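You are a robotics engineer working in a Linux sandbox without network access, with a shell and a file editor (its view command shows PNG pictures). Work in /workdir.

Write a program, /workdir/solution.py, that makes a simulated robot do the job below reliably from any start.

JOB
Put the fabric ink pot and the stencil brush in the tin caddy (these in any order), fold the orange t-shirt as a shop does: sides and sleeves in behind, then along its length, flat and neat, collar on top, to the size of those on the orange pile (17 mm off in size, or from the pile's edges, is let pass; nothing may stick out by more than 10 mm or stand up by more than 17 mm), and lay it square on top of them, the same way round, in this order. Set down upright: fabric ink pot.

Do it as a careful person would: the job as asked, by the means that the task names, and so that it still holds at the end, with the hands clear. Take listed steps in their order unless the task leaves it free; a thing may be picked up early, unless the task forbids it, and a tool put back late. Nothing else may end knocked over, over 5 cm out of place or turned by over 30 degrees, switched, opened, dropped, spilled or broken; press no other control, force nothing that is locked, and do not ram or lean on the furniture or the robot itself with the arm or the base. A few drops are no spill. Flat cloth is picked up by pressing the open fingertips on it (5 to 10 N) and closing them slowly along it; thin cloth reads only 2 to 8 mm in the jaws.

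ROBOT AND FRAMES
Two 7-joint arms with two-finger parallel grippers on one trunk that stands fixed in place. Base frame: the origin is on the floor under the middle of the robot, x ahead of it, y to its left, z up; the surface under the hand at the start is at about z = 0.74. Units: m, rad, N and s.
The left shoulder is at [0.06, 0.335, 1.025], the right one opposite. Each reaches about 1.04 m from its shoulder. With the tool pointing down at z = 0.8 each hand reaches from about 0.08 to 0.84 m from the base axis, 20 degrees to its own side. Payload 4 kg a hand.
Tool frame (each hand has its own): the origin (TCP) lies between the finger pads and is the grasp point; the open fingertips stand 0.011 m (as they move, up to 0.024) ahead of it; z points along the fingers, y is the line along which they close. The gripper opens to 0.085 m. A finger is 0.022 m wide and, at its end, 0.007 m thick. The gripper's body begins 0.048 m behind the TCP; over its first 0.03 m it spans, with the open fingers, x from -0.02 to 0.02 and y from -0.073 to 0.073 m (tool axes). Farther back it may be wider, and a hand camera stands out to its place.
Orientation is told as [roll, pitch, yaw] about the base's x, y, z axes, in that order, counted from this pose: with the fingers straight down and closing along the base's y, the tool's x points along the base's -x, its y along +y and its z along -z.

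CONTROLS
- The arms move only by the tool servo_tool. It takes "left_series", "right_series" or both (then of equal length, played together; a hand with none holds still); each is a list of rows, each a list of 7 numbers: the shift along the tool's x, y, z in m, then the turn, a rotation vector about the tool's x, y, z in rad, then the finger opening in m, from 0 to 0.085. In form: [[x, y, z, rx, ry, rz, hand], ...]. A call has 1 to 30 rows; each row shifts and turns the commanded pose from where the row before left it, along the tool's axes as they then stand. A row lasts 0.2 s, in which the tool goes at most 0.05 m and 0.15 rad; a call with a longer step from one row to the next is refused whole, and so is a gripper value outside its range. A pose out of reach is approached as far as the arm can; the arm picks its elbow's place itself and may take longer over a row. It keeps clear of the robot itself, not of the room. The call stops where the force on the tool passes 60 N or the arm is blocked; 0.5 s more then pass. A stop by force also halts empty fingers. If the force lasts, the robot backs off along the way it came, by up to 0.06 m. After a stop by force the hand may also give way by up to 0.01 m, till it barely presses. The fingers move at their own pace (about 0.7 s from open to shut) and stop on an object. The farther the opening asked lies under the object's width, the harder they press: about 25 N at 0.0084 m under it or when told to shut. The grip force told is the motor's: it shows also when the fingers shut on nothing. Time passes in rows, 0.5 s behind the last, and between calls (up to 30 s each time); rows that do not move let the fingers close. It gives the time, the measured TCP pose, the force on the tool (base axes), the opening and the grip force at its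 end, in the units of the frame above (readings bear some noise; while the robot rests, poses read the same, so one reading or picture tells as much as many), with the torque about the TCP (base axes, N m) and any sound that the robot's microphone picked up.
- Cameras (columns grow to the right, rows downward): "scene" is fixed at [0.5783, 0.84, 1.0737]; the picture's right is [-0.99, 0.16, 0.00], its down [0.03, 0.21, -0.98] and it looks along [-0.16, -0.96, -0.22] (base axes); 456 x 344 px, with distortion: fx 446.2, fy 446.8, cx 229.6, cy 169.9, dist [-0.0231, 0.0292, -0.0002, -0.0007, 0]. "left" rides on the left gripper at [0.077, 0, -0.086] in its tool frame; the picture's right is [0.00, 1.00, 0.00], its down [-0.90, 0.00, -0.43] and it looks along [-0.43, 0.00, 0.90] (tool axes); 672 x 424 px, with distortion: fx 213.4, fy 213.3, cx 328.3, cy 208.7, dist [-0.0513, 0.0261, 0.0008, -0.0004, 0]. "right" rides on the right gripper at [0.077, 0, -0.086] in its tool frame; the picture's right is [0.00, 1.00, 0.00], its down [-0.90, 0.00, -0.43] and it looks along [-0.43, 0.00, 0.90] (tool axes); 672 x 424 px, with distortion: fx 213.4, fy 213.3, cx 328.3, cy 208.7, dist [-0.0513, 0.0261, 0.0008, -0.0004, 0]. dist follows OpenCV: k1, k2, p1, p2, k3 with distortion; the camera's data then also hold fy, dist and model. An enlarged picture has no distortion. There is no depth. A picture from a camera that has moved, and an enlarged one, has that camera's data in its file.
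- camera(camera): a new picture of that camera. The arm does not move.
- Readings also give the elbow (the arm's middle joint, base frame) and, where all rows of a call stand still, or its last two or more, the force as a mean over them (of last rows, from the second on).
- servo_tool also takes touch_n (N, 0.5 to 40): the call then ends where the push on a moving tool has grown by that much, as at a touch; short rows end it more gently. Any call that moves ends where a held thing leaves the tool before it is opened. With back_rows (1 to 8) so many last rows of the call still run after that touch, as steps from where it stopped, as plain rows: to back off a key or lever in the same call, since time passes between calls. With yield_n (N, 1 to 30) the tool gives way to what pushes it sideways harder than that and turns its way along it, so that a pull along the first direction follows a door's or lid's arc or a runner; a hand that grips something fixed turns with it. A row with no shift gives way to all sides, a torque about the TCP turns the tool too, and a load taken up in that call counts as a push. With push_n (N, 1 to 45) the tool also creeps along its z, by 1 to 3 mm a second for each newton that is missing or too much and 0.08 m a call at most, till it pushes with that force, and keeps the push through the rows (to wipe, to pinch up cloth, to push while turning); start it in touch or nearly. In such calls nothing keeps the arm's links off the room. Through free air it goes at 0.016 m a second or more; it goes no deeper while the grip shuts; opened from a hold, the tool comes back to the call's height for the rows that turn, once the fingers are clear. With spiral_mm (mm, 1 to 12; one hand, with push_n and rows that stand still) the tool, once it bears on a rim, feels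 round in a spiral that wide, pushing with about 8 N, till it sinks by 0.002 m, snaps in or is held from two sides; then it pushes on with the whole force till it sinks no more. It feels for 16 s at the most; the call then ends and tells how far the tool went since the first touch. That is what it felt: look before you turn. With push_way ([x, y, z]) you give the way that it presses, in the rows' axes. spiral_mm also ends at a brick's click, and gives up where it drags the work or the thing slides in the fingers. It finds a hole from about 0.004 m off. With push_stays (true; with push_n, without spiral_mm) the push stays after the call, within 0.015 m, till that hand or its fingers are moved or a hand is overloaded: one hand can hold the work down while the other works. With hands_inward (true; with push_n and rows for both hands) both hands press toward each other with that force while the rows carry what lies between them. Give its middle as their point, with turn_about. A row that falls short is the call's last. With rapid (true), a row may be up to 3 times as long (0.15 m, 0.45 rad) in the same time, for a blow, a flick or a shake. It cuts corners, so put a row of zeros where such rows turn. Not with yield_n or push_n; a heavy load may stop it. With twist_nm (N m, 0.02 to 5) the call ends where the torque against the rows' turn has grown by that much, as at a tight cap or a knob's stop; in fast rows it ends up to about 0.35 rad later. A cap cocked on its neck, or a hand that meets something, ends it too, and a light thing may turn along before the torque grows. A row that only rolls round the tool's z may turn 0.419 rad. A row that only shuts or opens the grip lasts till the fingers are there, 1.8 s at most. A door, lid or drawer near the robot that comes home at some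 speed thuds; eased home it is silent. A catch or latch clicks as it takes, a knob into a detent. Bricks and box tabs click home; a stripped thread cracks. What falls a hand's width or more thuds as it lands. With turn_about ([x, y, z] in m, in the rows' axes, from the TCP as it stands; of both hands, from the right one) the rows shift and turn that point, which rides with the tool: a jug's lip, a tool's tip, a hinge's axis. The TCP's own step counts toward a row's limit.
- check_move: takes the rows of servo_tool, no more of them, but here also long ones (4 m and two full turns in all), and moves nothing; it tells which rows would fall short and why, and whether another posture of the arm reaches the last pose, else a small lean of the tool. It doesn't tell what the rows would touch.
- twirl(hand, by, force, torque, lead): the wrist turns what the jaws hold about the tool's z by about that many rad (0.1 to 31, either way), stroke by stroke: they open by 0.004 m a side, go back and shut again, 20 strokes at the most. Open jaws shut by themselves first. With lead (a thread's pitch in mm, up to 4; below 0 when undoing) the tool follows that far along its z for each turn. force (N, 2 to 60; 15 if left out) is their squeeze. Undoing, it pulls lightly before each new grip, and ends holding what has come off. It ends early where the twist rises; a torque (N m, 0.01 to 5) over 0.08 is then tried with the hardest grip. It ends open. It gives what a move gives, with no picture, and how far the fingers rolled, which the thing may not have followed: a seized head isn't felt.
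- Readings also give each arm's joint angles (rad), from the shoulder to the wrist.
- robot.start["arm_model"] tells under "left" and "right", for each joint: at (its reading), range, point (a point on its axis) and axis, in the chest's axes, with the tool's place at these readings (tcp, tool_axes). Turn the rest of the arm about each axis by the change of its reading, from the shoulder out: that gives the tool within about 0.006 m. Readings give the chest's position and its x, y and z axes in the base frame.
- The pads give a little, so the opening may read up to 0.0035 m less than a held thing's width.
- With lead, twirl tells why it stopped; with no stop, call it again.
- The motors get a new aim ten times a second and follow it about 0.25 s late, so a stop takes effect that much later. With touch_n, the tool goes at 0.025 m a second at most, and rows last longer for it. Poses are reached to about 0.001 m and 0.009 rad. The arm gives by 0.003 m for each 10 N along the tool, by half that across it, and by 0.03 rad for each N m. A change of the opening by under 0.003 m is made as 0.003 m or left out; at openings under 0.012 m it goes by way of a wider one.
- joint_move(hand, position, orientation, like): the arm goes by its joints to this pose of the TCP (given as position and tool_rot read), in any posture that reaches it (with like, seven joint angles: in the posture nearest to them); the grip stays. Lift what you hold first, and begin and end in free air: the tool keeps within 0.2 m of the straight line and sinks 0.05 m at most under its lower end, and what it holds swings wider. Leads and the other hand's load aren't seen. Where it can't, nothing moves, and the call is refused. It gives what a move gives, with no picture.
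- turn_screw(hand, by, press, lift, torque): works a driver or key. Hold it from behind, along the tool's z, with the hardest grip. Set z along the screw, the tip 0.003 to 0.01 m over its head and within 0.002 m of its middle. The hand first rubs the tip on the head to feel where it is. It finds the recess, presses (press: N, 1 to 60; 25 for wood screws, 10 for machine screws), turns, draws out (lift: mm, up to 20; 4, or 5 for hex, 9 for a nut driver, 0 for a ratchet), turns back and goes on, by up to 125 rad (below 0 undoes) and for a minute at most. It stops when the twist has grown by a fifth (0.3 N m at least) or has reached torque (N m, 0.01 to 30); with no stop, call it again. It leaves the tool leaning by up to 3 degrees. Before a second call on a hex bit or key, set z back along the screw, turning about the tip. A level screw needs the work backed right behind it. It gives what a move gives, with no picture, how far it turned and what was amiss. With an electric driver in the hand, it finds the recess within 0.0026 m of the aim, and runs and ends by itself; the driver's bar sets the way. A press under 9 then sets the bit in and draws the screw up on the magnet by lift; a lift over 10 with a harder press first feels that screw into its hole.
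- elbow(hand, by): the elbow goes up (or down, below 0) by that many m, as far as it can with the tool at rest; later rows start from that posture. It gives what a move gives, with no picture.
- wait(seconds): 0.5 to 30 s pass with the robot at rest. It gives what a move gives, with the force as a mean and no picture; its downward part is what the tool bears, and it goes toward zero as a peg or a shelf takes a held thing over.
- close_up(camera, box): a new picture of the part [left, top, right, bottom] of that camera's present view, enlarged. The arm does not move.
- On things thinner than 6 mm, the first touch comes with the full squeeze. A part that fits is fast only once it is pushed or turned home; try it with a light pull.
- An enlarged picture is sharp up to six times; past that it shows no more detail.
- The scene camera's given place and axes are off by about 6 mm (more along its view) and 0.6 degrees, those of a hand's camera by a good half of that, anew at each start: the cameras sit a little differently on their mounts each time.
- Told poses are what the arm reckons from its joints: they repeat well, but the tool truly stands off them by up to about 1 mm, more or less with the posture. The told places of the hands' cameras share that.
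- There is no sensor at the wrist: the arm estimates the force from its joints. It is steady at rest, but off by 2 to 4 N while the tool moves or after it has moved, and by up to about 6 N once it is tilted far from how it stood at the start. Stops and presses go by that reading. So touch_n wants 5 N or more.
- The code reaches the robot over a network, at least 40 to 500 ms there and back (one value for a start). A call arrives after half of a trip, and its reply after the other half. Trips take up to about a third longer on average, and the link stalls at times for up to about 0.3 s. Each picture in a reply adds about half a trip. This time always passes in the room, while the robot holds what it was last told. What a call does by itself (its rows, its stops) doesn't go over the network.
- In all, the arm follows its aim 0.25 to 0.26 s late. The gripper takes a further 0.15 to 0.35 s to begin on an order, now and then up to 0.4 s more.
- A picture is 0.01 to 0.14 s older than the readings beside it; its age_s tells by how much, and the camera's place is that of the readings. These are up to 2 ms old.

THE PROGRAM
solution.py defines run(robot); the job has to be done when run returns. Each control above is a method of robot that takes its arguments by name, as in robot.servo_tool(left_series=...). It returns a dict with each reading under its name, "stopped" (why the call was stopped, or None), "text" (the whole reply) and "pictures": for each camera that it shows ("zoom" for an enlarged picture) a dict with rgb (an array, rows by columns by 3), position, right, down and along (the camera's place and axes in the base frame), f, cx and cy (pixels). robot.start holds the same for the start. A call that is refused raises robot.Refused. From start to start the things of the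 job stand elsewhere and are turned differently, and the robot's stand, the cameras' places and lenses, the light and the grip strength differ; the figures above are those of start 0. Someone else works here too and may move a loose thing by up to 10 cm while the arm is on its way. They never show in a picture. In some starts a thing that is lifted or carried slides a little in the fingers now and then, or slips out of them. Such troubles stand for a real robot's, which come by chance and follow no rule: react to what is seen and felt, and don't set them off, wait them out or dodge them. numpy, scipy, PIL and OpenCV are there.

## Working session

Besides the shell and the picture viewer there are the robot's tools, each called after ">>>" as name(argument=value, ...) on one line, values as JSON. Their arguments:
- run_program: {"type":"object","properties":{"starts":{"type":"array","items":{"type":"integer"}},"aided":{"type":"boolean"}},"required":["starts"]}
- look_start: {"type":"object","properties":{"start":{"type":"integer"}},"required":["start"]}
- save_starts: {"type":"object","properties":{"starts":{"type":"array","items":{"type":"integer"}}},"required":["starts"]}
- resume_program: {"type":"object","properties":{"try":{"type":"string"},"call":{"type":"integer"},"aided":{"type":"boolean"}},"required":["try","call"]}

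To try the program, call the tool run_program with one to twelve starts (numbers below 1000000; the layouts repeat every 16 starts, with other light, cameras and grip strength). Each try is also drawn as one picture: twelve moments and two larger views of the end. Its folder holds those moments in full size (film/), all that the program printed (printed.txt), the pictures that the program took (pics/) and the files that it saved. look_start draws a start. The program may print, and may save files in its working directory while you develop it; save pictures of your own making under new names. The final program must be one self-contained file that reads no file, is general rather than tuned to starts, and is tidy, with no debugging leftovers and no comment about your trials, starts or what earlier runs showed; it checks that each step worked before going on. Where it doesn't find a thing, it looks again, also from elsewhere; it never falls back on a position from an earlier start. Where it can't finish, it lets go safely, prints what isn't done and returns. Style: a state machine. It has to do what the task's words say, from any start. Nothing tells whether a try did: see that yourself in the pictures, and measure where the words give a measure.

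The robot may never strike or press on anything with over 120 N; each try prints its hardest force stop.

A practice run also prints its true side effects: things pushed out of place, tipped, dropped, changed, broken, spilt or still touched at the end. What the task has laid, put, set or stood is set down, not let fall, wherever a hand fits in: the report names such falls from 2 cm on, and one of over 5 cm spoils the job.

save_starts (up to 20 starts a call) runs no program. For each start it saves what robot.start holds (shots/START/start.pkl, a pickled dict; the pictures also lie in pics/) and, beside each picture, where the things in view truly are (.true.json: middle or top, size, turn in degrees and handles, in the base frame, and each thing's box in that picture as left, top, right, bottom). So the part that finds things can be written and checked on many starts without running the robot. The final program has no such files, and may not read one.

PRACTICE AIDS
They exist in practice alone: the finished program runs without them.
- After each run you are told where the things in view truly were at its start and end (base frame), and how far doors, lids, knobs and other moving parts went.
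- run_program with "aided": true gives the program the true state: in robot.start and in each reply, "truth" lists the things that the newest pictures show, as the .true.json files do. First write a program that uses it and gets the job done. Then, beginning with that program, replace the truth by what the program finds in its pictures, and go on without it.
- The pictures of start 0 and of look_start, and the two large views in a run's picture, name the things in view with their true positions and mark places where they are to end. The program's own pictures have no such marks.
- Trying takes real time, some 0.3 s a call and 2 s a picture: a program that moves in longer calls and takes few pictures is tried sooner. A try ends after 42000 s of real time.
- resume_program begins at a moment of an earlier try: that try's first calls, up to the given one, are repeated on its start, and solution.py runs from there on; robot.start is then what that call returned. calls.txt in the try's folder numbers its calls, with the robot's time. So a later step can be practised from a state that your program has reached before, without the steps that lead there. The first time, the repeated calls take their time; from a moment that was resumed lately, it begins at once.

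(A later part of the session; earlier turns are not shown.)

```bash
cd /workdir; cat src/p2_view.py src/p3_find.py
```

```text
# ---------------------------------------------------------------- pictures

FINGER_SLOPE = 0.09      # below this slope of a ray, the hand's own fingers stand in the picture
PALM_SLOPE = 0.5         # and below this one the gap between them ends


class View:
    """A hand camera's picture, its pixels sorted by colour, and its place in the base frame."""

    def __init__(self, hand, picture, opening, mount):
        self.hand = hand
        self.mount = mount
        self.told_position = np.array(picture["position"], float)
        self.told_axes = np.column_stack([picture["right"], picture["down"], picture["along"]])
        self.focal = np.array([picture["f"], picture.get("fy", picture["f"])], float)
        self.centre = np.array([picture["cx"], picture["cy"]], float)
        self.dist = np.array(picture.get("dist", np.zeros(5)), float)

        rgb = cv2.GaussianBlur(np.asarray(picture["rgb"], np.float32), (0, 0), 0.8) + 6
        red, green, blue = np.moveaxis(rgb, 2, 0)
        rows, columns = np.indices(red.shape)
        across = np.abs(columns - self.centre[0]) / self.focal[0]
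        below = (rows - self.centre[1]) / self.focal[1]
        between_fingers = (across < opening / 0.24 - 0.06) & (below < PALM_SLOPE)
        self.clear = (below < FINGER_SLOPE) | between_fingers

        self.redness = np.log(red / green)
        warmth = np.log(red / blue)
        cloth = (self.redness > 0.36) & (warmth > 0.8) & self.clear
        seen = cloth.sum() > 500
        self.cloth_redness = np.median(self.redness[cloth]) - 0.18 if seen else 0.32
        cloth_green = np.median(green[cloth]) if seen else 0.65 * np.median(green[self.clear])
        shade = np.log(green / cloth_green)
        blue = (warmth < -0.2) & self.clear
        beside_blue = cv2.dilate(blue.astype(np.uint8), np.ones((5, 5), np.uint8)) > 0
        dark = (warmth < 0.45) & (shade < -0.3) & self.clear
        self.masks = {
            "blue": blue,
            "bluish": ((warmth < -0.1) | (beside_blue & (warmth < 0.12)) | (dark & (warmth < 0.2))) & self.clear,
            "dark": dark & ~beside_blue,
            "grey": (warmth < 0.24) & (shade < 0.5) & self.clear,
            "warm": (warmth > 0.27) & self.clear,
        }

    def pose(self, mount=None):
        """The camera's place and axes, with the turn and shift on its mount allowed for."""
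        mount = self.mount if mount is None else mount
        return self.told_position + self.told_axes @ mount[3:], self.told_axes @ cv2.Rodrigues(mount[:3])[0]

    def project(self, points):
        position, axes = self.pose()
        seen = (np.asarray(points) - position) @ axes
        x, y = np.moveaxis(seen[..., :2] / np.maximum(seen[..., 2:], 1e-3), -1, 0)
        k1, k2, p1, p2, k3 = self.dist
        r2 = np.minimum(x * x + y * y, 6.0)
        gain = 1 + r2 * (k1 + r2 * (k2 + r2 * k3))
        bent = [x * gain + 2 * p1 * x * y + p2 * (r2 + 2 * x * x), y * gain + p1 * (r2 + 2 * y * y) + 2 * p2 * x * y]
        return np.clip(np.stack(bent, -1) * self.focal + self.centre, -5000, 5000)

    def ground(self, pixels, z, mount=None):
        """Where the rays of these pixels meet the level z."""
        position, axes = self.pose(mount)
        bent = ((np.asarray(pixels, float) - self.centre) / self.focal).reshape(-1, 1, 2)
        slopes = cv2.undistortPoints(bent, np.eye(3), self.dist).reshape(-1, 2)
        rays = np.column_stack([slopes, np.ones(len(slopes))]) @ axes.T
        return position + rays * ((z - position[2]) / np.minimum(rays[:, 2], -1e-3))[:, None]

    def sample(self, image, points):
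        """The values of a picture-sized array at a grid of points; zero outside the picture."""
        pixels = self.project(points).astype(np.float32)
        return cv2.remap(image.astype(np.float32), pixels[..., 0], pixels[..., 1], cv2.INTER_LINEAR)

    def cloth_outlines(self, z):
        """The orange patches, largest first, as (outline at level z, whether it is wholly in view)."""
        scale = 3
        fine = cv2.resize(self.redness * self.clear, None, fx=scale, fy=scale, interpolation=cv2.INTER_LINEAR)
        inner = cv2.erode(self.clear.astype(np.uint8), np.ones((5, 5), np.uint8), borderValue=0)
        patches = []
        for rough in contours(fine > self.cloth_redness):
            inside = cv2.fillPoly(np.zeros(fine.shape, np.uint8), [rough], 1) > 0
            level = np.median(fine[inside & (fine > self.cloth_redness)]) - 0.17      # leaves out its shadow
            for pixels in contours(inside & (fine > level)):
                whole = inner[pixels[:, 1] // scale, pixels[:, 0] // scale].all()
                patches.append((self.ground((pixels + 0.5) / scale - 0.5, z)[:, :2], whole))
        return sorted(patches, key=lambda patch: -area(patch[0]))

    def cloth_at(self, point, z):
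        """The outline of the orange patch with its middle near this point, if it is wholly in view."""
        for outline, whole in self.cloth_outlines(z):
            if whole and np.linalg.norm(middle(convex(outline)) - point[:2]) < 0.1:
                return outline
        return None


def contours(mask):
    """The pixels round each large patch of a mask."""
    mask = cv2.morphologyEx(mask.astype(np.uint8), cv2.MORPH_OPEN, np.ones((5, 5), np.uint8))
    return [line[:, 0] for line in cv2.findContours(mask, cv2.RETR_EXTERNAL, cv2.CHAIN_APPROX_NONE)[0] if len(line) > 300]


def area(outline):
    return cv2.contourArea(outline.astype(np.float32))


def middle(outline):
    moments = cv2.moments(outline.astype(np.float32))
    return np.array([moments["m10"], moments["m01"]]) / moments["m00"]


def convex(outline):
    """The convex hull of an outline, with a point at every millimetre."""
    corners = cv2.convexHull(outline.astype(np.float32))[:, 0].astype(float)
    return np.vstack([np.linspace(a, b, int(np.linalg.norm(b - a) / 0.001) + 1, endpoint=False)
                      for a, b in zip(corners, np.roll(corners, -1, axis=0))])


def match_features(first, second, outline, z, patch=20, reach=30):
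    """Pairs of pixels in two views that show the same spots of the cloth inside an outline."""
    step, margin = 0.001, (patch + reach + 8) * 0.001
    low, high = outline.min(0) - margin, outline.max(0) + margin
    points = Frame(0, 0).grid(np.arange(low[0], high[0], step), np.arange(low[1], high[1], step), z)
    plans = [view.sample(np.minimum(view.redness, view.cloth_redness + 0.12), points) for view in (first, second)]
    box = np.ones((2 * patch + 3,) * 2, np.uint8)
    usable = [cv2.erode((view.sample(view.clear, points) > 0.99).astype(np.uint8), box) for view in (first, second)]
    region = np.zeros(points.shape[:2], np.uint8)
    cv2.fillPoly(region, [np.round((outline - low) / step)[:, ::-1].astype(np.int32)], 1)
    region = cv2.dilate(region, np.ones((7, 7), np.uint8)) & usable[0]
    corners = cv2.goodFeaturesToTrack(plans[0], 60, 0.03, 12, mask=region, blockSize=15)
    here, there = [], []
    for column, row in [] if corners is None else corners[:, 0].astype(int):
        template = plans[0][row - patch:row + patch + 1, column - patch:column + patch + 1]
        size = patch + reach
        score = cv2.matchTemplate(plans[1][row - size:row + size + 1, column - size:column + size + 1],
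                                  template, cv2.TM_CCOEFF_NORMED)
        i, j = np.unravel_index(score.argmax(), score.shape)
        if score[i, j] > 0.85 and 0 < min(i, j) and max(i, j) < 2 * reach and usable[1][row + i - reach, column + j - reach]:
            shift = [i - reach + peak_offset(score[i - 1:i + 2, j]), j - reach + peak_offset(score[i, j - 1:j + 2]), 0]
            here.append(points[row, column])
            there.append(points[row, column] + step * np.array(shift))
    return first.project(np.reshape(here, (-1, 3))), second.project(np.reshape(there, (-1, 3)))


def peak_offset(three):
    return 0.5 * (three[0] - three[2]) / min(three[0] - 2 * three[1] + three[2], -1e-9)


def fit_mounts(views, outline):
    """How each camera truly sits on its mount, such that all views agree on the flat shirt.

    Returns the corrections by hand and the disagreement that is left.
    """
    pairs = [(a, b, *match_features(a, b, outline, CLOTH_Z)) for i, a in enumerate(views) for b in views[i + 1:]]
    pairs = [pair for pair in pairs if len(pair[2]) >= 5]
    if len(pairs) < len(views):
        raise Trouble("too little of the shirt is seen to true the cameras")
    spread = np.tile([0.006] * 3 + [0.0035] * 3, 2)

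    def mounts_of(x):
        return dict(zip(HANDS, np.split(x * spread, 2)))

    def gaps(x):
        mounts = mounts_of(x)
        return np.concatenate([(a.ground(p, CLOTH_Z, mounts[a.hand]) - b.ground(q, CLOTH_Z, mounts[b.hand]))[:, :2].ravel()
                               for a, b, p, q in pairs])

    fit = least_squares(lambda x: np.r_[gaps(x) / 0.001, x], np.zeros(12), loss="soft_l1")
    return mounts_of(fit.x), float(np.median(np.abs(gaps(fit.x))))


def height_of_cloth(first, second, outline):
    """The level at which two views agree best on the cloth inside an outline."""
    centre, half = middle(outline), 0.42 * np.ptp(outline, axis=0)
    spans = [np.arange(-h, h, 0.002) for h in half]

    def likeness(z):
        points = Frame(*centre).grid(*spans, z)
        both = np.minimum(first.sample(first.clear, points), second.sample(second.clear, points)) > 0.99
        if both.mean() < 0.5:
            return 0.0
        return np.corrcoef(*(view.sample(view.redness, points)[both] for view in (first, second)))[0, 1]

    level = max(np.arange(TABLE_Z, TABLE_Z + 0.12, 0.001), key=likeness)
    if likeness(level) < 0.7:
        raise Trouble("the top of the pile is not seen from two sides")
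    return float(level)


# ---------------------------------------------------------------- the shirt, the pile and the caddy

@dataclass(frozen=True)
class Panel:
    """A flat thing: its frame lies in its middle, with u along its length."""
    frame: Frame
    length: float
    width: float
    top: float = CLOTH_Z

    @property
    def foot(self):
        """Its frame, moved to the middle of the end where u is least."""
        return self.frame.moved(u=-self.length / 2)

    def distance(self, point):
        """How far a point lies outside it, seen from above; below zero inside."""
        return float(np.max(np.abs(self.frame.local(point)) - [self.length / 2, self.width / 2]))


def measure_shirt(outline):
    """The open shirt as a panel as wide as its body, with u from the hem to the collar."""
    points = outline[::3]
    tree = cKDTree(outline)
    centre = Frame(*middle(outline))

    def lopsidedness(x):
        frame = centre.moved(turn=x[0]).moved(v=x[1] / 100)
        mirrored = frame.local(points) * [1, -1] @ about("z", frame.yaw)[:2, :2].T + [frame.x, frame.y]
        return np.minimum(tree.query(mirrored)[0], 0.02).mean()

    rough = min(range(-90, 90, 3), key=lambda turn: lopsidedness([turn, 0]))
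    fit = minimize(lopsidedness, [rough, 0], method="Nelder-Mead",
                   options={"initial_simplex": [[rough, 0], [rough + 1, 0], [rough, 0.3]], "xatol": 0.01})
    frame = centre.moved(turn=fit.x[0]).moved(v=fit.x[1] / 100)
    u, v = frame.local(outline).T
    if u[np.abs(v).argmax()] < 0:            # the sleeves are at the collar's end
        frame, u, v = frame.moved(turn=180), -u, -v
    hem = np.median(u[(u < 0) & (np.abs(v) < 0.1)])
    body = (u > hem + 0.02) & (u < hem + 0.15)
    shirt = Panel(frame.moved(u=(hem + u.max()) / 2), u.max() - hem, 2 * np.median(np.abs(v[body])))
    return shirt if fit.fun < 0.005 and 0.3 < shirt.length < 0.6 and np.ptp(v) > shirt.width + 0.05 else None


def side_line(outline, frame, side, span):
    """The edge on one side (1 left, -1 right) of a frame's u axis as a line v = offset + slope * u."""
    u, v = frame.local(outline).T
    chosen = (u > span[0]) & (u < span[1]) & (side * v > 0)
    if chosen.sum() < 20:
        raise Trouble("an edge of the cloth is not where it should be")
    return robust_line(u[chosen], v[chosen])


def midline(outline, yaw):
    """A frame on the line midway between the side edges of folded cloth, and the width there."""
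    frame = Frame(*middle(outline), yaw)
    for _ in range(2):
        u = frame.local(outline)[:, 0]
        left, right = (side_line(outline, frame, side, (u.min() + 0.025, u.max() - 0.04)) for side in (1, -1))
        frame = frame.moved(v=(left[0] + right[0]) / 2, turn=np.degrees(left[1] + right[1]) / 2)
    return frame, left[0] - right[0]


def measure_strip(outline, yaw):
    """The shirt with both sides folded in, with u from the hem to the collar."""
    frame, width = midline(outline, yaw)
    u, v = frame.local(outline).T
    hem = np.median(u[(u < 0) & (np.abs(v) < 0.4 * width)])
    return Panel(frame.moved(u=(hem + u.max()) / 2), u.max() - hem, width)


def measure_stack(outline, yaw, top):
    """The box round a folded shirt, whose print may reach its edge; u runs about along `yaw`."""
    outline = convex(outline)
    frame, _ = midline(outline, yaw)
    seen = frame.local(outline)
    return Panel(frame.moved(*(seen.min(0) + seen.max(0)) / 2), *np.ptp(seen, axis=0), top)


def overhang(view, pile, side):
    """How far cloth stands out over the far half of the pile on one side (1 left, -1 right)."""
    outward = np.arange(-0.03, 0.045, 0.001)
    points = pile.frame.grid(pile.length * np.arange(0.25, 0.45, 0.01), side * (pile.width / 2 + outward), pile.top + 0.012)
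    redness = view.sample(view.redness, points)
    level = (np.median(redness[:, :15]) + np.percentile(redness[:, -8:], 75)) / 2
    edges = outward[np.argmax((redness < level) & (outward > -0.005), axis=1)]
    fringe = 0.005           # the pile's lower shirts show this much beyond the top one
    return max(0.0, np.percentile(edges, 75) - fringe)


CADDY = Panel(Frame(0, 0), length=0.12, width=0.17, top=TABLE_Z + 0.03)
CADDY_FLOOR_Z = TABLE_Z + 0.003
CADDY_WALL = 0.007


def find_caddy(view, near, reach):
    """The grey rectangle of the caddy's size with wood around it, within `reach` of a frame."""
    step, border = 0.002, 0.014
    inside = np.ones((round(CADDY.length / step), round(CADDY.width / step)), np.float32)
    inside = np.pad(inside, round(border / step))
    ring = 1 - inside
    span = np.arange(-reach - 0.1, reach + 0.1, step)

    def best_at(turn):
        frame = Frame(near.x, near.y, turn)
        points = frame.grid(span, span, CADDY.top)
        grey, wood, clear = (view.sample(mask, points) for mask in (view.masks["grey"], view.masks["warm"], view.clear))

        def total(image, kernel):
            return cv2.matchTemplate(image, kernel, cv2.TM_CCORR) / kernel.sum()

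        filled = total(clear - 2 * wood, inside) / np.maximum(total(clear, inside), 0.6)
        framed = total(wood - grey, ring) / np.maximum(total(clear, ring), 0.5)
        score = (filled + framed) / 2 * (total(grey, inside) > 0.25)
        i, j = np.unravel_index(score.argmax(), score.shape)
        offset = span[0] + step * (np.array([i, j]) + (np.array(inside.shape) - 1) / 2)
        return score[i, j], frame.moved(*offset)

    def best_of(turns):
        return max((best_at(turn) for turn in turns), key=lambda found: found[0])

    score, frame = best_of(best_of(range(-90, 90, 10))[1].yaw + np.arange(-6, 7, 1.5))
    return replace(CADDY, frame=frame) if score > 0.6 else None


# ---------------------------------------------------------------- the pot and the brush

@dataclass(frozen=True)
class Kind:
    """A round thing, known in a picture by one part of one colour."""
    name: str
    height: float
    radius: float
    core: str                # the View's mask that shows the core of that part
    colour: str              # and the one that shows all of it
    profile: tuple           # that part: (distance from the thing's middle along its axis, radius)
    hold: float              # where along its axis it is gripped


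POT = Kind("fabric ink pot", 0.052, 0.024, "dark", "dark", ((0.015, 0.0235), (0.026, 0.0235)), 0.012)
BRUSH = Kind("stencil brush", 0.094, 0.012, "blue", "bluish",
             ((-0.006, 0.011), (0.012, 0.012), (0.043, 0.008), (0.047, 0.005)), 0.012)


@dataclass(frozen=True)
class Thing:
    """A pot or brush on the table or over it. When it lies, the frame's u runs from its foot to its top."""
    kind: Kind
    frame: Frame
    upright: bool
    floor: float = TABLE_Z

    def point(self, along=0.0):
        if self.upright:
            return self.frame.point(z=self.floor + self.kind.height / 2 + along)
        return self.frame.point(u=along, z=self.floor + self.kind.radius)

    def surface(self):
        """Points all over the coloured part."""
        angles = np.linspace(0, 2 * np.pi, 20, endpoint=False)[:, None]
        first = heading(self.frame.yaw) if self.upright else UP
        circle = np.cos(angles) * first + np.sin(angles) * heading(self.frame.yaw + 90)
        return np.vstack([self.point(along) + radius * circle for along, radius in self.kind.profile])


def agreement(thing, view, least_in_view=0.6):
    """Overlap (0 to 1) of the thing's coloured part with that colour in the picture."""
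    hull = cv2.convexHull(view.project(thing.surface()).astype(np.float32))[:, 0]
    border = 0.2 * np.sqrt(area(hull)) + 2
    low = np.maximum(hull.min(0) - border, 0).astype(int)
    high = np.minimum(hull.max(0) + border + 1, view.clear.shape[::-1]).astype(int)
    if (high - low).min() < 4:
        return 0.0
    size, scale = high - low, 4
    fine = np.zeros(size[::-1] * scale, np.uint8)
    cv2.fillConvexPoly(fine, np.round(((hull - low + 0.5) * scale - 0.5) * 16).astype(np.int32), 255, shift=4)
    window = np.s_[low[1]:high[1], low[0]:high[0]]
    model = cv2.resize(fine, tuple(map(int, size)), interpolation=cv2.INTER_AREA) / 255 * view.clear[window]
    if model.sum() < least_in_view * area(hull) + 1:
        return 0.0
    seen = view.masks[thing.kind.colour][window]
    return np.minimum(model, seen).sum() / np.maximum(model, seen).sum()


def mean_agreement(thing, views):
    """The agreement in the two views that show the thing best."""
    return np.mean(sorted(agreement(thing, view) for view in views)[-2:])


def guesses(kind, view):
    """For each patch of the right colour and about the right size, the poses that could show so."""
    mask = cv2.morphologyEx(view.masks[kind.core].astype(np.uint8), cv2.MORPH_OPEN, np.ones((3, 3), np.uint8))
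    _, _, stats, centres = cv2.connectedComponentsWithStats(mask)
    along = np.mean([ring[0] for ring in kind.profile])
    for size, centre in zip(stats[1:, cv2.CC_STAT_AREA], centres[1:]):
        for upright, yaw in [(True, 0)] + [(False, yaw) for yaw in range(0, 360, 20)]:
            offset = Thing(kind, Frame(0, 0, yaw), upright).point(along)
            x, y, _ = view.ground([centre], offset[2])[0] - offset
            thing = Thing(kind, Frame(x, y, yaw), upright)
            if not 0.25 < size / (area(cv2.convexHull(view.project(thing.surface()).astype(np.float32))) + 1) < 4:
                break
            yield thing


def settle(thing, views):
    """The pose near this one that agrees best with the views."""
    def posed(x):
        turn = 0 if thing.upright else 3 * x[2]
        return replace(thing, frame=thing.frame.moved(x[0] / 1000, x[1] / 1000, turn))

    fit = minimize(lambda x: -mean_agreement(posed(x), views), np.zeros(3), method="Nelder-Mead",
                   options={"initial_simplex": np.vstack([np.zeros(3), 3 * np.eye(3)]), "xatol": 0.2, "fatol": 0.002})
    return -fit.fun, posed(fit.x)


def find_thing(kind, views, near, reach, upright=None):
    """The pot or brush within `reach` of a point, as all these views show it; None if they don't."""
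    found = [thing for view in views for thing in guesses(kind, view)
             if np.linalg.norm(thing.point()[:2] - near[:2]) < reach and upright in (None, thing.upright)]
    found.sort(key=lambda thing: -mean_agreement(thing, views))
    best = [thing for thing in found if thing.upright][:2] + [thing for thing in found if not thing.upright][:4]
    score, thing = max((settle(thing, views) for thing in best), key=lambda fit: fit[0], default=(0, None))
    return thing if score > 0.55 else None


def sag_of(thing, view):
    """How much lower than this the hand's own camera sees a thing that the hand holds."""
    poses = [replace(thing, frame=thing.frame.moved(u=ahead), floor=thing.floor - sag)
             for sag in np.arange(-0.004, 0.031, 0.002) for ahead in np.arange(-0.009, 0.01, 0.0015)]
    return thing.floor - max(poses, key=lambda pose: agreement(pose, view, 0.2)).floor
```

```bash
cd /workdir; cat dev/trk2.py dev/ev.py dev/strips.py; ls dev
```

```text
# trk2.py RUN: shoulders, sleeve tips and hem corners from strip to packet
import sys,re,ast,glob,numpy as np; sys.path.insert(0,'/workdir/dev')
from ev import pile
def loc(p,x,y,a):
    a=np.radians(a); return (np.array(p)[...,:2]-[x,y])@np.array([[np.cos(a),-np.sin(a)],[np.sin(a),np.cos(a)]])*1e3
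var=lambda d:(re.findall(r'VAR \d+ (.*)',open(d+'/log.txt').read()) or [''])[0]
for d in sorted(glob.glob(f'runs/{sys.argv[1]}_start*'),key=var):
    L=open(d+'/log.txt').read(); s=int(d.split('start')[1]); P=pile(s)
    print(d[5:],var(d),'strip',re.findall(r'measure_strip \S+ (\S+)',L),[tuple(round(float(v)*1e3,1) for v in x) for x in re.findall(r'PINCH \w+ (\S+) (\S+)',L)],'held',[tuple(round(float(v)*1e3,1) for v in x) for x in re.findall(r'HELD (\S+) (\S+)',L)][-1:],'o',[round(float(x)*1e3) for x in re.findall(r'= overhang (\S+)',L)])
    k=lambda c,su,sv:c[np.argmax(c[:,:2]@[su,sv])]
    if len(sys.argv)>2:
      for tag,a,b,c in re.findall(r'TRACK (\w+) (\[\[.*?\]\]) (\[\[.*?\]\]) (\[\[.*?\]\])',L):
        a,b,c=(np.array(ast.literal_eval(x)) for x in(a,b,c)); n=b[0,1]
        print('    %-8s neck %4d %3d L %3d R %4d tipL %3d tipR %3d hem %3d %3d'%(tag,b[0,0],n,k(c,1,1)[1]-n,k(c,1,-1)[1]-n,a[3,1]-n,a[2,1]-n,a[0,1],a[1,1]))
    T=re.findall(r'TRUTH (lay\d|inspect) (.*)',L)
    for tag,t in T[:1]+T[-1:]:
        t=ast.literal_eval(t); c=loc(t['corners'],*P); b=loc(t['neck'],*P); a=loc(t['own_corners'],*P); n=b[1]
        print('    %-8s neck %4d %3d L %3d R %4d tipL %3d tipR %3d hem %3d %3d | W %3d far %3d %3d near %3d %3d u %3d %3d top %.3f'%(tag,b[0],n,k(c,1,1)[1]-n,k(c,1,-1)[1]-n,a[3,1]-n,a[2,1]-n,a[0,1],a[1,1],k(c,1,1)[1]-k(c,1,-1)[1],k(c,1,1)[1]-94.5,k(c,1,-1)[1]+94.5,k(c,-1,1)[1]-94.5,k(c,-1,-1)[1]+94.5,k(c,-1,1)[0]+114.5,k(c,-1,-1)[0]+114.5,t['top_z']))
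# ev.py RUN [extra zooms] [starts...] -> tmp/m.png: last right picture from above with the true pile box, and the last zooms
import sys,glob,cv2,numpy as np; sys.path.insert(0,'/workdir/dev')
from util import *
def pile(s):
    s%=16
    return {5:(0.536,-0.41,1),10:(0.536,-0.41,1),13:(0.586,-0.36,1),8:(0.530,-0.359,0)}.get(s,(0.536,-0.36,1))
def tile(d,extra=0):
    s=int(d.split('start')[1]); px,py,yaw=pile(s)
    f=sorted(glob.glob(d+'/pics/*_right.png'))[-1]; p=loadpic(f)
    im=np.ascontiguousarray(ortho(p,0.80,px-0.15,px+0.1495,py-0.15,py+0.1495,0.001))[:300,:300].copy()
    a=np.radians(yaw); R=np.array([[np.cos(a),-np.sin(a)],[np.sin(a),np.cos(a)]])
    q=np.array([[1,1],[1,-1],[-1,-1],[-1,1]])*[0.1145,0.0945]@R.T
    cv2.polylines(im,[np.round(150-q[:,::-1]*1000).astype(np.int32)],True,(0,255,0),1)
    cv2.putText(im,d.split('/')[-1],(2,12),0,0.45,(0,0,255),1); out=[im]
    for z in sorted(glob.glob(d+'/pics/*_zoom.png'))[::-1][:1+extra]:
        a=cv2.imread(z)[:,:,::-1]; k=min(360/a.shape[1],300/a.shape[0]); a=cv2.resize(a,None,fx=k,fy=k,interpolation=cv2.INTER_AREA)
        out.append(np.pad(a,((0,300-a.shape[0]),(0,360-a.shape[1]),(0,0))))
    o=np.hstack(out); return np.pad(o,((0,0),(0,300+360*(1+extra)-o.shape[1]),(0,0)))
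if __name__=='__main__':
    ex=int(sys.argv[2]) if len(sys.argv)>2 else 0; n=3 if ex==0 else 2
    D=sorted(glob.glob(f'runs/{sys.argv[1]}_start*'),key=lambda s:int(s.split('start')[1]))
    if sys.argv[3:]: D=[d for d in D if d.split('start')[1] in sys.argv[3:]]
    T=[tile(d,ex) for d in D]
    T+=[np.zeros_like(T[0])]*(-len(T)%n)
    save('tmp/m.png',np.vstack([np.hstack(T[i:i+n]) for i in range(0,len(T),n)]))
import sys,glob,re,cv2,numpy as np; sys.path.insert(0,'/workdir/dev')
from util import *
def pic_after(d,state,cam='right'):
    L=open(d+'/log.txt').read(); i=L.index('STATE '+state); n=len(re.findall(r'camera '+cam,L[:i]))
    return sorted(glob.glob(f'{d}/pics/*_{cam}.png'))[n+1]
T=[]
for a in sys.argv[1:]:
    r,s=a.split(':'); d=f'runs/{r}_start{s}'; oy=-0.05*(int(s)%16 in(5,10)); ox=0.05*(int(s)%16==13); col=[]
    for st,x1 in(('pinch_second_side',0.79),('pinch_middle',0.66)):
        col.append(ortho(loadpic(pic_after(d,st)),0.748,0.40+ox,x1+ox,-0.165+oy,0.3449+oy,0.00125))
    im=np.vstack([c[:,:408] for c in col]).copy(); cv2.putText(im,a,(2,14),0,0.5,(0,0,255),1); T.append(im[:520])
T=[np.pad(t,((0,520-t.shape[0]),(0,0),(0,0))) for t in T]; T+=[np.zeros_like(T[0])]*(-len(T)%4)
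save('tmp/m.png',np.vstack([np.hstack(T[i:i+4]) for i in range(0,len(T),4)]))
chk.py
e1.py
e10.py
e11.py
e12.py
e2.py
e3.py
e4.py
e5.py
e6.py
e7.py
e8.py
e9.py
ed.py
ev.py
held.py
hook.py
kin.py
laid.py
lib0.py
mem.py
mont.py
offline.py
ov.py
pv.py
sim.py
strips.py
tab.py
tips.py
trk.py
trk2.py
tsag.py
util.py
wid.py
x1.py
x10.py
x11.py
x12.py
x2.py
x3.py
x4.py
x5.py
x6.py
x7.py
x8.py
x9.py
```

```bash
cd /workdir; python3 dev/trk2.py 028 1; python3 dev/ev.py 028; cat dev/chk.py
```

```text
028_start7 ('A', 0, 0.047, 0) strip ['0.4360x0.1645'] [(4.7, 5.2), (5.2, 4.4), (6.8, 8.1)] held [(6.0, 7.3)] o [8, 9]
    pinched  neck  203 -13 L  74 R  -54 tipL -75 tipR  73 hem  31 -34
    climbed  neck  137 -15 L  89 R  -69 tipL -57 tipR  72 hem  42 -46
    lay1     neck  108  -4 L 107 R  -97 tipL -30 tipR  45 hem  54 -26 | W 205 far   7  -8 near -16  21 u  14   9 top 0.826
    inspect  neck  108  -4 L 107 R  -98 tipL -30 tipR  45 hem  54 -26 | W 206 far   7  -9 near -16  13 u   3  -5 top 0.819
028_start1 ('A', 0, 0.047, 0) strip ['0.4326x0.1720'] [(4.1, 3.7), (4.4, 4.1), (7.5, 6.8)] held [(6.5, 6.1)] o [0, 7, 9, 2, 10, 8]
    pinched  neck  199 -10 L  86 R  -53 tipL -69 tipR  67 hem  42 -54
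    climbed  neck  133 -14 L  91 R  -78 tipL -44 tipR  70 hem  81 -46
    lay1     neck  102 -16 L 108 R  -78 tipL -11 tipR  57 hem  74 -60 | W 187 far  -3  -1 near -16  11 u  13  16 top 0.827
    inspect  neck   98 -13 L 110 R  -79 tipL   0 tipR  51 hem  75 -68 | W 189 far   1   1 near -11  10 u   1   7 top 0.823
028_start4 ('A', 0, 0.047, 0) strip ['0.4383x0.1728'] [(4.8, 5.5), (5.3, 5.3), (8.4, 6.8)] held [(6.8, 6.4)] o [9, 0, 7, 2]
    pinched  neck  203  -6 L  73 R  -75 tipL -77 tipR  63 hem  43 -46
    climbed  neck  133  -7 L  78 R  -77 tipL -66 tipR  68 hem  55 -60
    lay1     neck  110   4 L  97 R  -97 tipL -41 tipR  49 hem  55 -55 | W 195 far   6   0 near  -9   9 u  15  21 top 0.826
    inspect  neck  108  -3 L 107 R  -79 tipL -26 tipR  43 hem  51 -63 | W 187 far   8  10 near  -7  10 u   8  -2 top 0.816
028_start13 ('A', 0, 0.047, 0) strip ['0.4330x0.1734'] [(3.9, 5.1), (3.5, 3.9), (5.9, 5.5)] held [(4.3, 4.7)] o [6, 0]
    pinched  neck  200   5 L  75 R  -89 tipL -79 tipR  45 hem  54 -38
    climbed  neck  135  -3 L  89 R  -88 tipL -49 tipR  62 hem  77 -38
    lay1     neck  108   0 L  99 R  -89 tipL -23 tipR  37 hem 106 -42 | W 189 far   4   4 near  -5   9 u  20  22 top 0.828
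    inspect  neck  108   0 L  99 R  -89 tipL -23 tipR  37 hem 107 -42 | W 189 far   4   4 near  -6  13 u   6   5 top 0.817
028_start5 ('B', 0.01, 0.041, 0) strip ['0.4374x0.1740'] [(4.4, 4.4), (4.0, 4.4), (7.2, 6.8)] held [(6.4, 4.8)] o [3, 4]
    pinched  neck  207   4 L  53 R  -77 tipL -81 tipR  59 hem  45 -35
    climbed  neck  137   4 L  83 R  -76 tipL -72 tipR  62 hem  62 -46
    lay1     neck  113  -2 L  98 R  -97 tipL -41 tipR  43 hem  44 -38 | W 196 far   0  -6 near -18  11 u  15  23 top 0.824
    inspect  neck  113  -2 L  98 R  -98 tipL -42 tipR  43 hem  44 -38 | W 197 far   0  -7 near -14  10 u   5  13 top 0.818
028_start9 ('B', 0.01, 0.041, 0) strip ['0.4363x0.1777'] [(4.8, 3.5), (4.8, 3.8), (5.1, 7.0)] held [(4.5, 6.7)] o [0, 4]
    pinched  neck  197  -9 L  55 R  -79 tipL -67 tipR  59 hem  52 -48
    climbed  neck  138 -11 L 117 R  -75 tipL -34 tipR  64 hem  63 -51
    lay1     neck  104  -4 L  99 R  -89 tipL -20 tipR  52 hem  48 -48 | W 189 far   0   0 near -13   5 u  17  17 top 0.830
    inspect  neck  105  -4 L  99 R  -89 tipL -20 tipR  52 hem  48 -48 | W 189 far   0   0 near  -7   5 u   8   0 top 0.819
028_start11 ('B', 0.01, 0.041, 0) strip ['0.4338x0.1761'] [(4.8, 4.0), (4.0, 4.8), (7.2, 7.2)] held [(6.0, 6.8)] o [17, 0, 10, 8]
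    pinched  neck  194   9 L  53 R  -85 tipL -82 tipR  50 hem  51 -40
    climbed  neck  132   4 L  86 R  -78 tipL -55 tipR  57 hem  75 -44
    lay1     neck  105  10 L 103 R  -98 tipL -31 tipR  38 hem  72 -62 | W 202 far  19   5 near -13   7 u  21  20 top 0.834
    inspect  neck  101  -3 L 107 R  -98 tipL -19 tipR  40 hem  65 -71 | W 206 far   9  -8 near -16   6 u   1   2 top 0.815
028_start2 ('B', 0.01, 0.041, 0) strip ['0.4359x0.1782'] [(3.6, 4.1), (4.4, 4.8), (6.5, 8.8)] held [(4.4, 7.1)] o [8, 1, 8, 9]
    pinched  neck  196   1 L  50 R  -88 tipL -70 tipR  47 hem  50 -41
    climbed  neck  137 -21 L 126 R  -79 tipL -33 tipR  66 hem  61 -41
    lay1     neck  101 -11 L 105 R  -85 tipL -21 tipR  59 hem 104 -34 | W 191 far  -1  -3 near -10  13 u  18  18 top 0.828
    inspect  neck  101 -16 L 107 R  -86 tipL -15 tipR  47 hem 104 -48 | W 194 far  -4  -9 near -12   6 u  10   5 top 0.817
028_start3 ('C', 0, 0.047, 21) strip ['0.4367x0.1741'] [(4.5, 4.0), (5.1, 5.1), (6.4, 7.7)] held [(4.5, 7.2)] o [0, 10, 5, 12]
    pinched  neck  201  -8 L  82 R  -55 tipL -70 tipR  69 hem  39 -46
    climbed  neck  135  -4 L  70 R  -74 tipL -62 tipR  64 hem  49 -53
    lay1     neck  103  -2 L  78 R -103 tipL -33 tipR  23 hem  48 -104 | W 182 far -18 -12 near -14   7 u  17  17 top 0.833
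    inspect  neck  101   0 L  78 R -106 tipL -12 tipR  21 hem  75 -88 | W 185 far -15 -12 near -14   9 u  10  -1 top 0.823
028_start0 ('C', 0, 0.047, 21) strip ['0.4223x0.1699'] [(5.8, 3.6), (4.7, 4.7), (7.6, 6.5)] held [(6.8, 3.6)] o [0, 3]
    pinched  neck  180  -7 L  78 R  -86 tipL -71 tipR  70 hem  78 -22
    climbed  neck  124 -16 L 150 R  -50 tipL -62 tipR  69 hem 111  -7
    lay1     neck   68   2 L  81 R -104 tipL -70 tipR  30 hem  74 -18 | W 185 far  -9  -6 near -18  16 u  21  14 top 0.835
    inspect  neck   68   2 L  81 R -104 tipL -70 tipR  30 hem  74 -18 | W 185 far  -9  -6 near -14  15 u  10  -6 top 0.829
028_start6 ('C', 0, 0.047, 21) strip ['0.4352x0.1792'] [(4.4, 3.6), (5.2, 4.8), (6.8, 7.2)] held [(4.4, 6.4)] o [0, 16, 2, 8]
    pinched  neck  204  -1 L  87 R  -76 tipL -67 tipR  57 hem  51 -40
    climbed  neck  137 -12 L  88 R  -77 tipL -36 tipR  59 hem  55 -47
    lay1     neck  100 -20 L  86 R  -93 tipL  -4 tipR  36 hem  42 -58 | W 180 far -28 -20 near -10   6 u  24  22 top 0.825
    inspect  neck  107  -7 L  99 R  -97 tipL -14 tipR  29 hem  58 -52 | W 197 far  -3 -11 near -16   6 u   7  10 top 0.819
028_start10 ('C', 0, 0.047, 21) strip ['0.4392x0.1754'] [(4.9, 5.2), (4.3, 4.9), (6.8, 7.9)] held [(5.9, 7.2)] o [0, 15, 0, 8]
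    pinched  neck  202  -9 L  72 R  -87 tipL -72 tipR  66 hem  46 -46
    climbed  neck  135  -4 L  81 R  -82 tipL -62 tipR  60 hem  49 -51
    lay1     neck  103 -16 L  81 R  -94 tipL -46 tipR  41 hem  14 -72 | W 175 far -30 -17 near -13   8 u  18  14 top 0.833
    inspect  neck  102  -6 L  88 R  -95 tipL -34 tipR  39 hem  28 -68 | W 183 far -13  -8 near -13  12 u   9  -1 top 0.817
# chk.py xN.py VARS LAYOUTS [filter words]: offline clearance check of an experiment
import sys,io,contextlib; sys.path.insert(0,'/workdir/dev')
import offline
src=open(sys.argv[1]).read().split('#RUN')[0]; words=sys.argv[4:] or ['pinch_middle','hang','lay_on','release','inspect']
for i in map(int,sys.argv[2].split(',')):
    print('=====',i)
    for n in map(int,sys.argv[3].split(',')):
        b=io.StringIO()
        with contextlib.redirect_stdout(b): offline.dry(n,1,extra='\n'+src+f'\nV=VAR[{i}]\n')
        for l in b.getvalue().split('\n'):
            if any(w in l for w in words+['TROUBLE','layout']): print(l.split('|')[0][:200])
```

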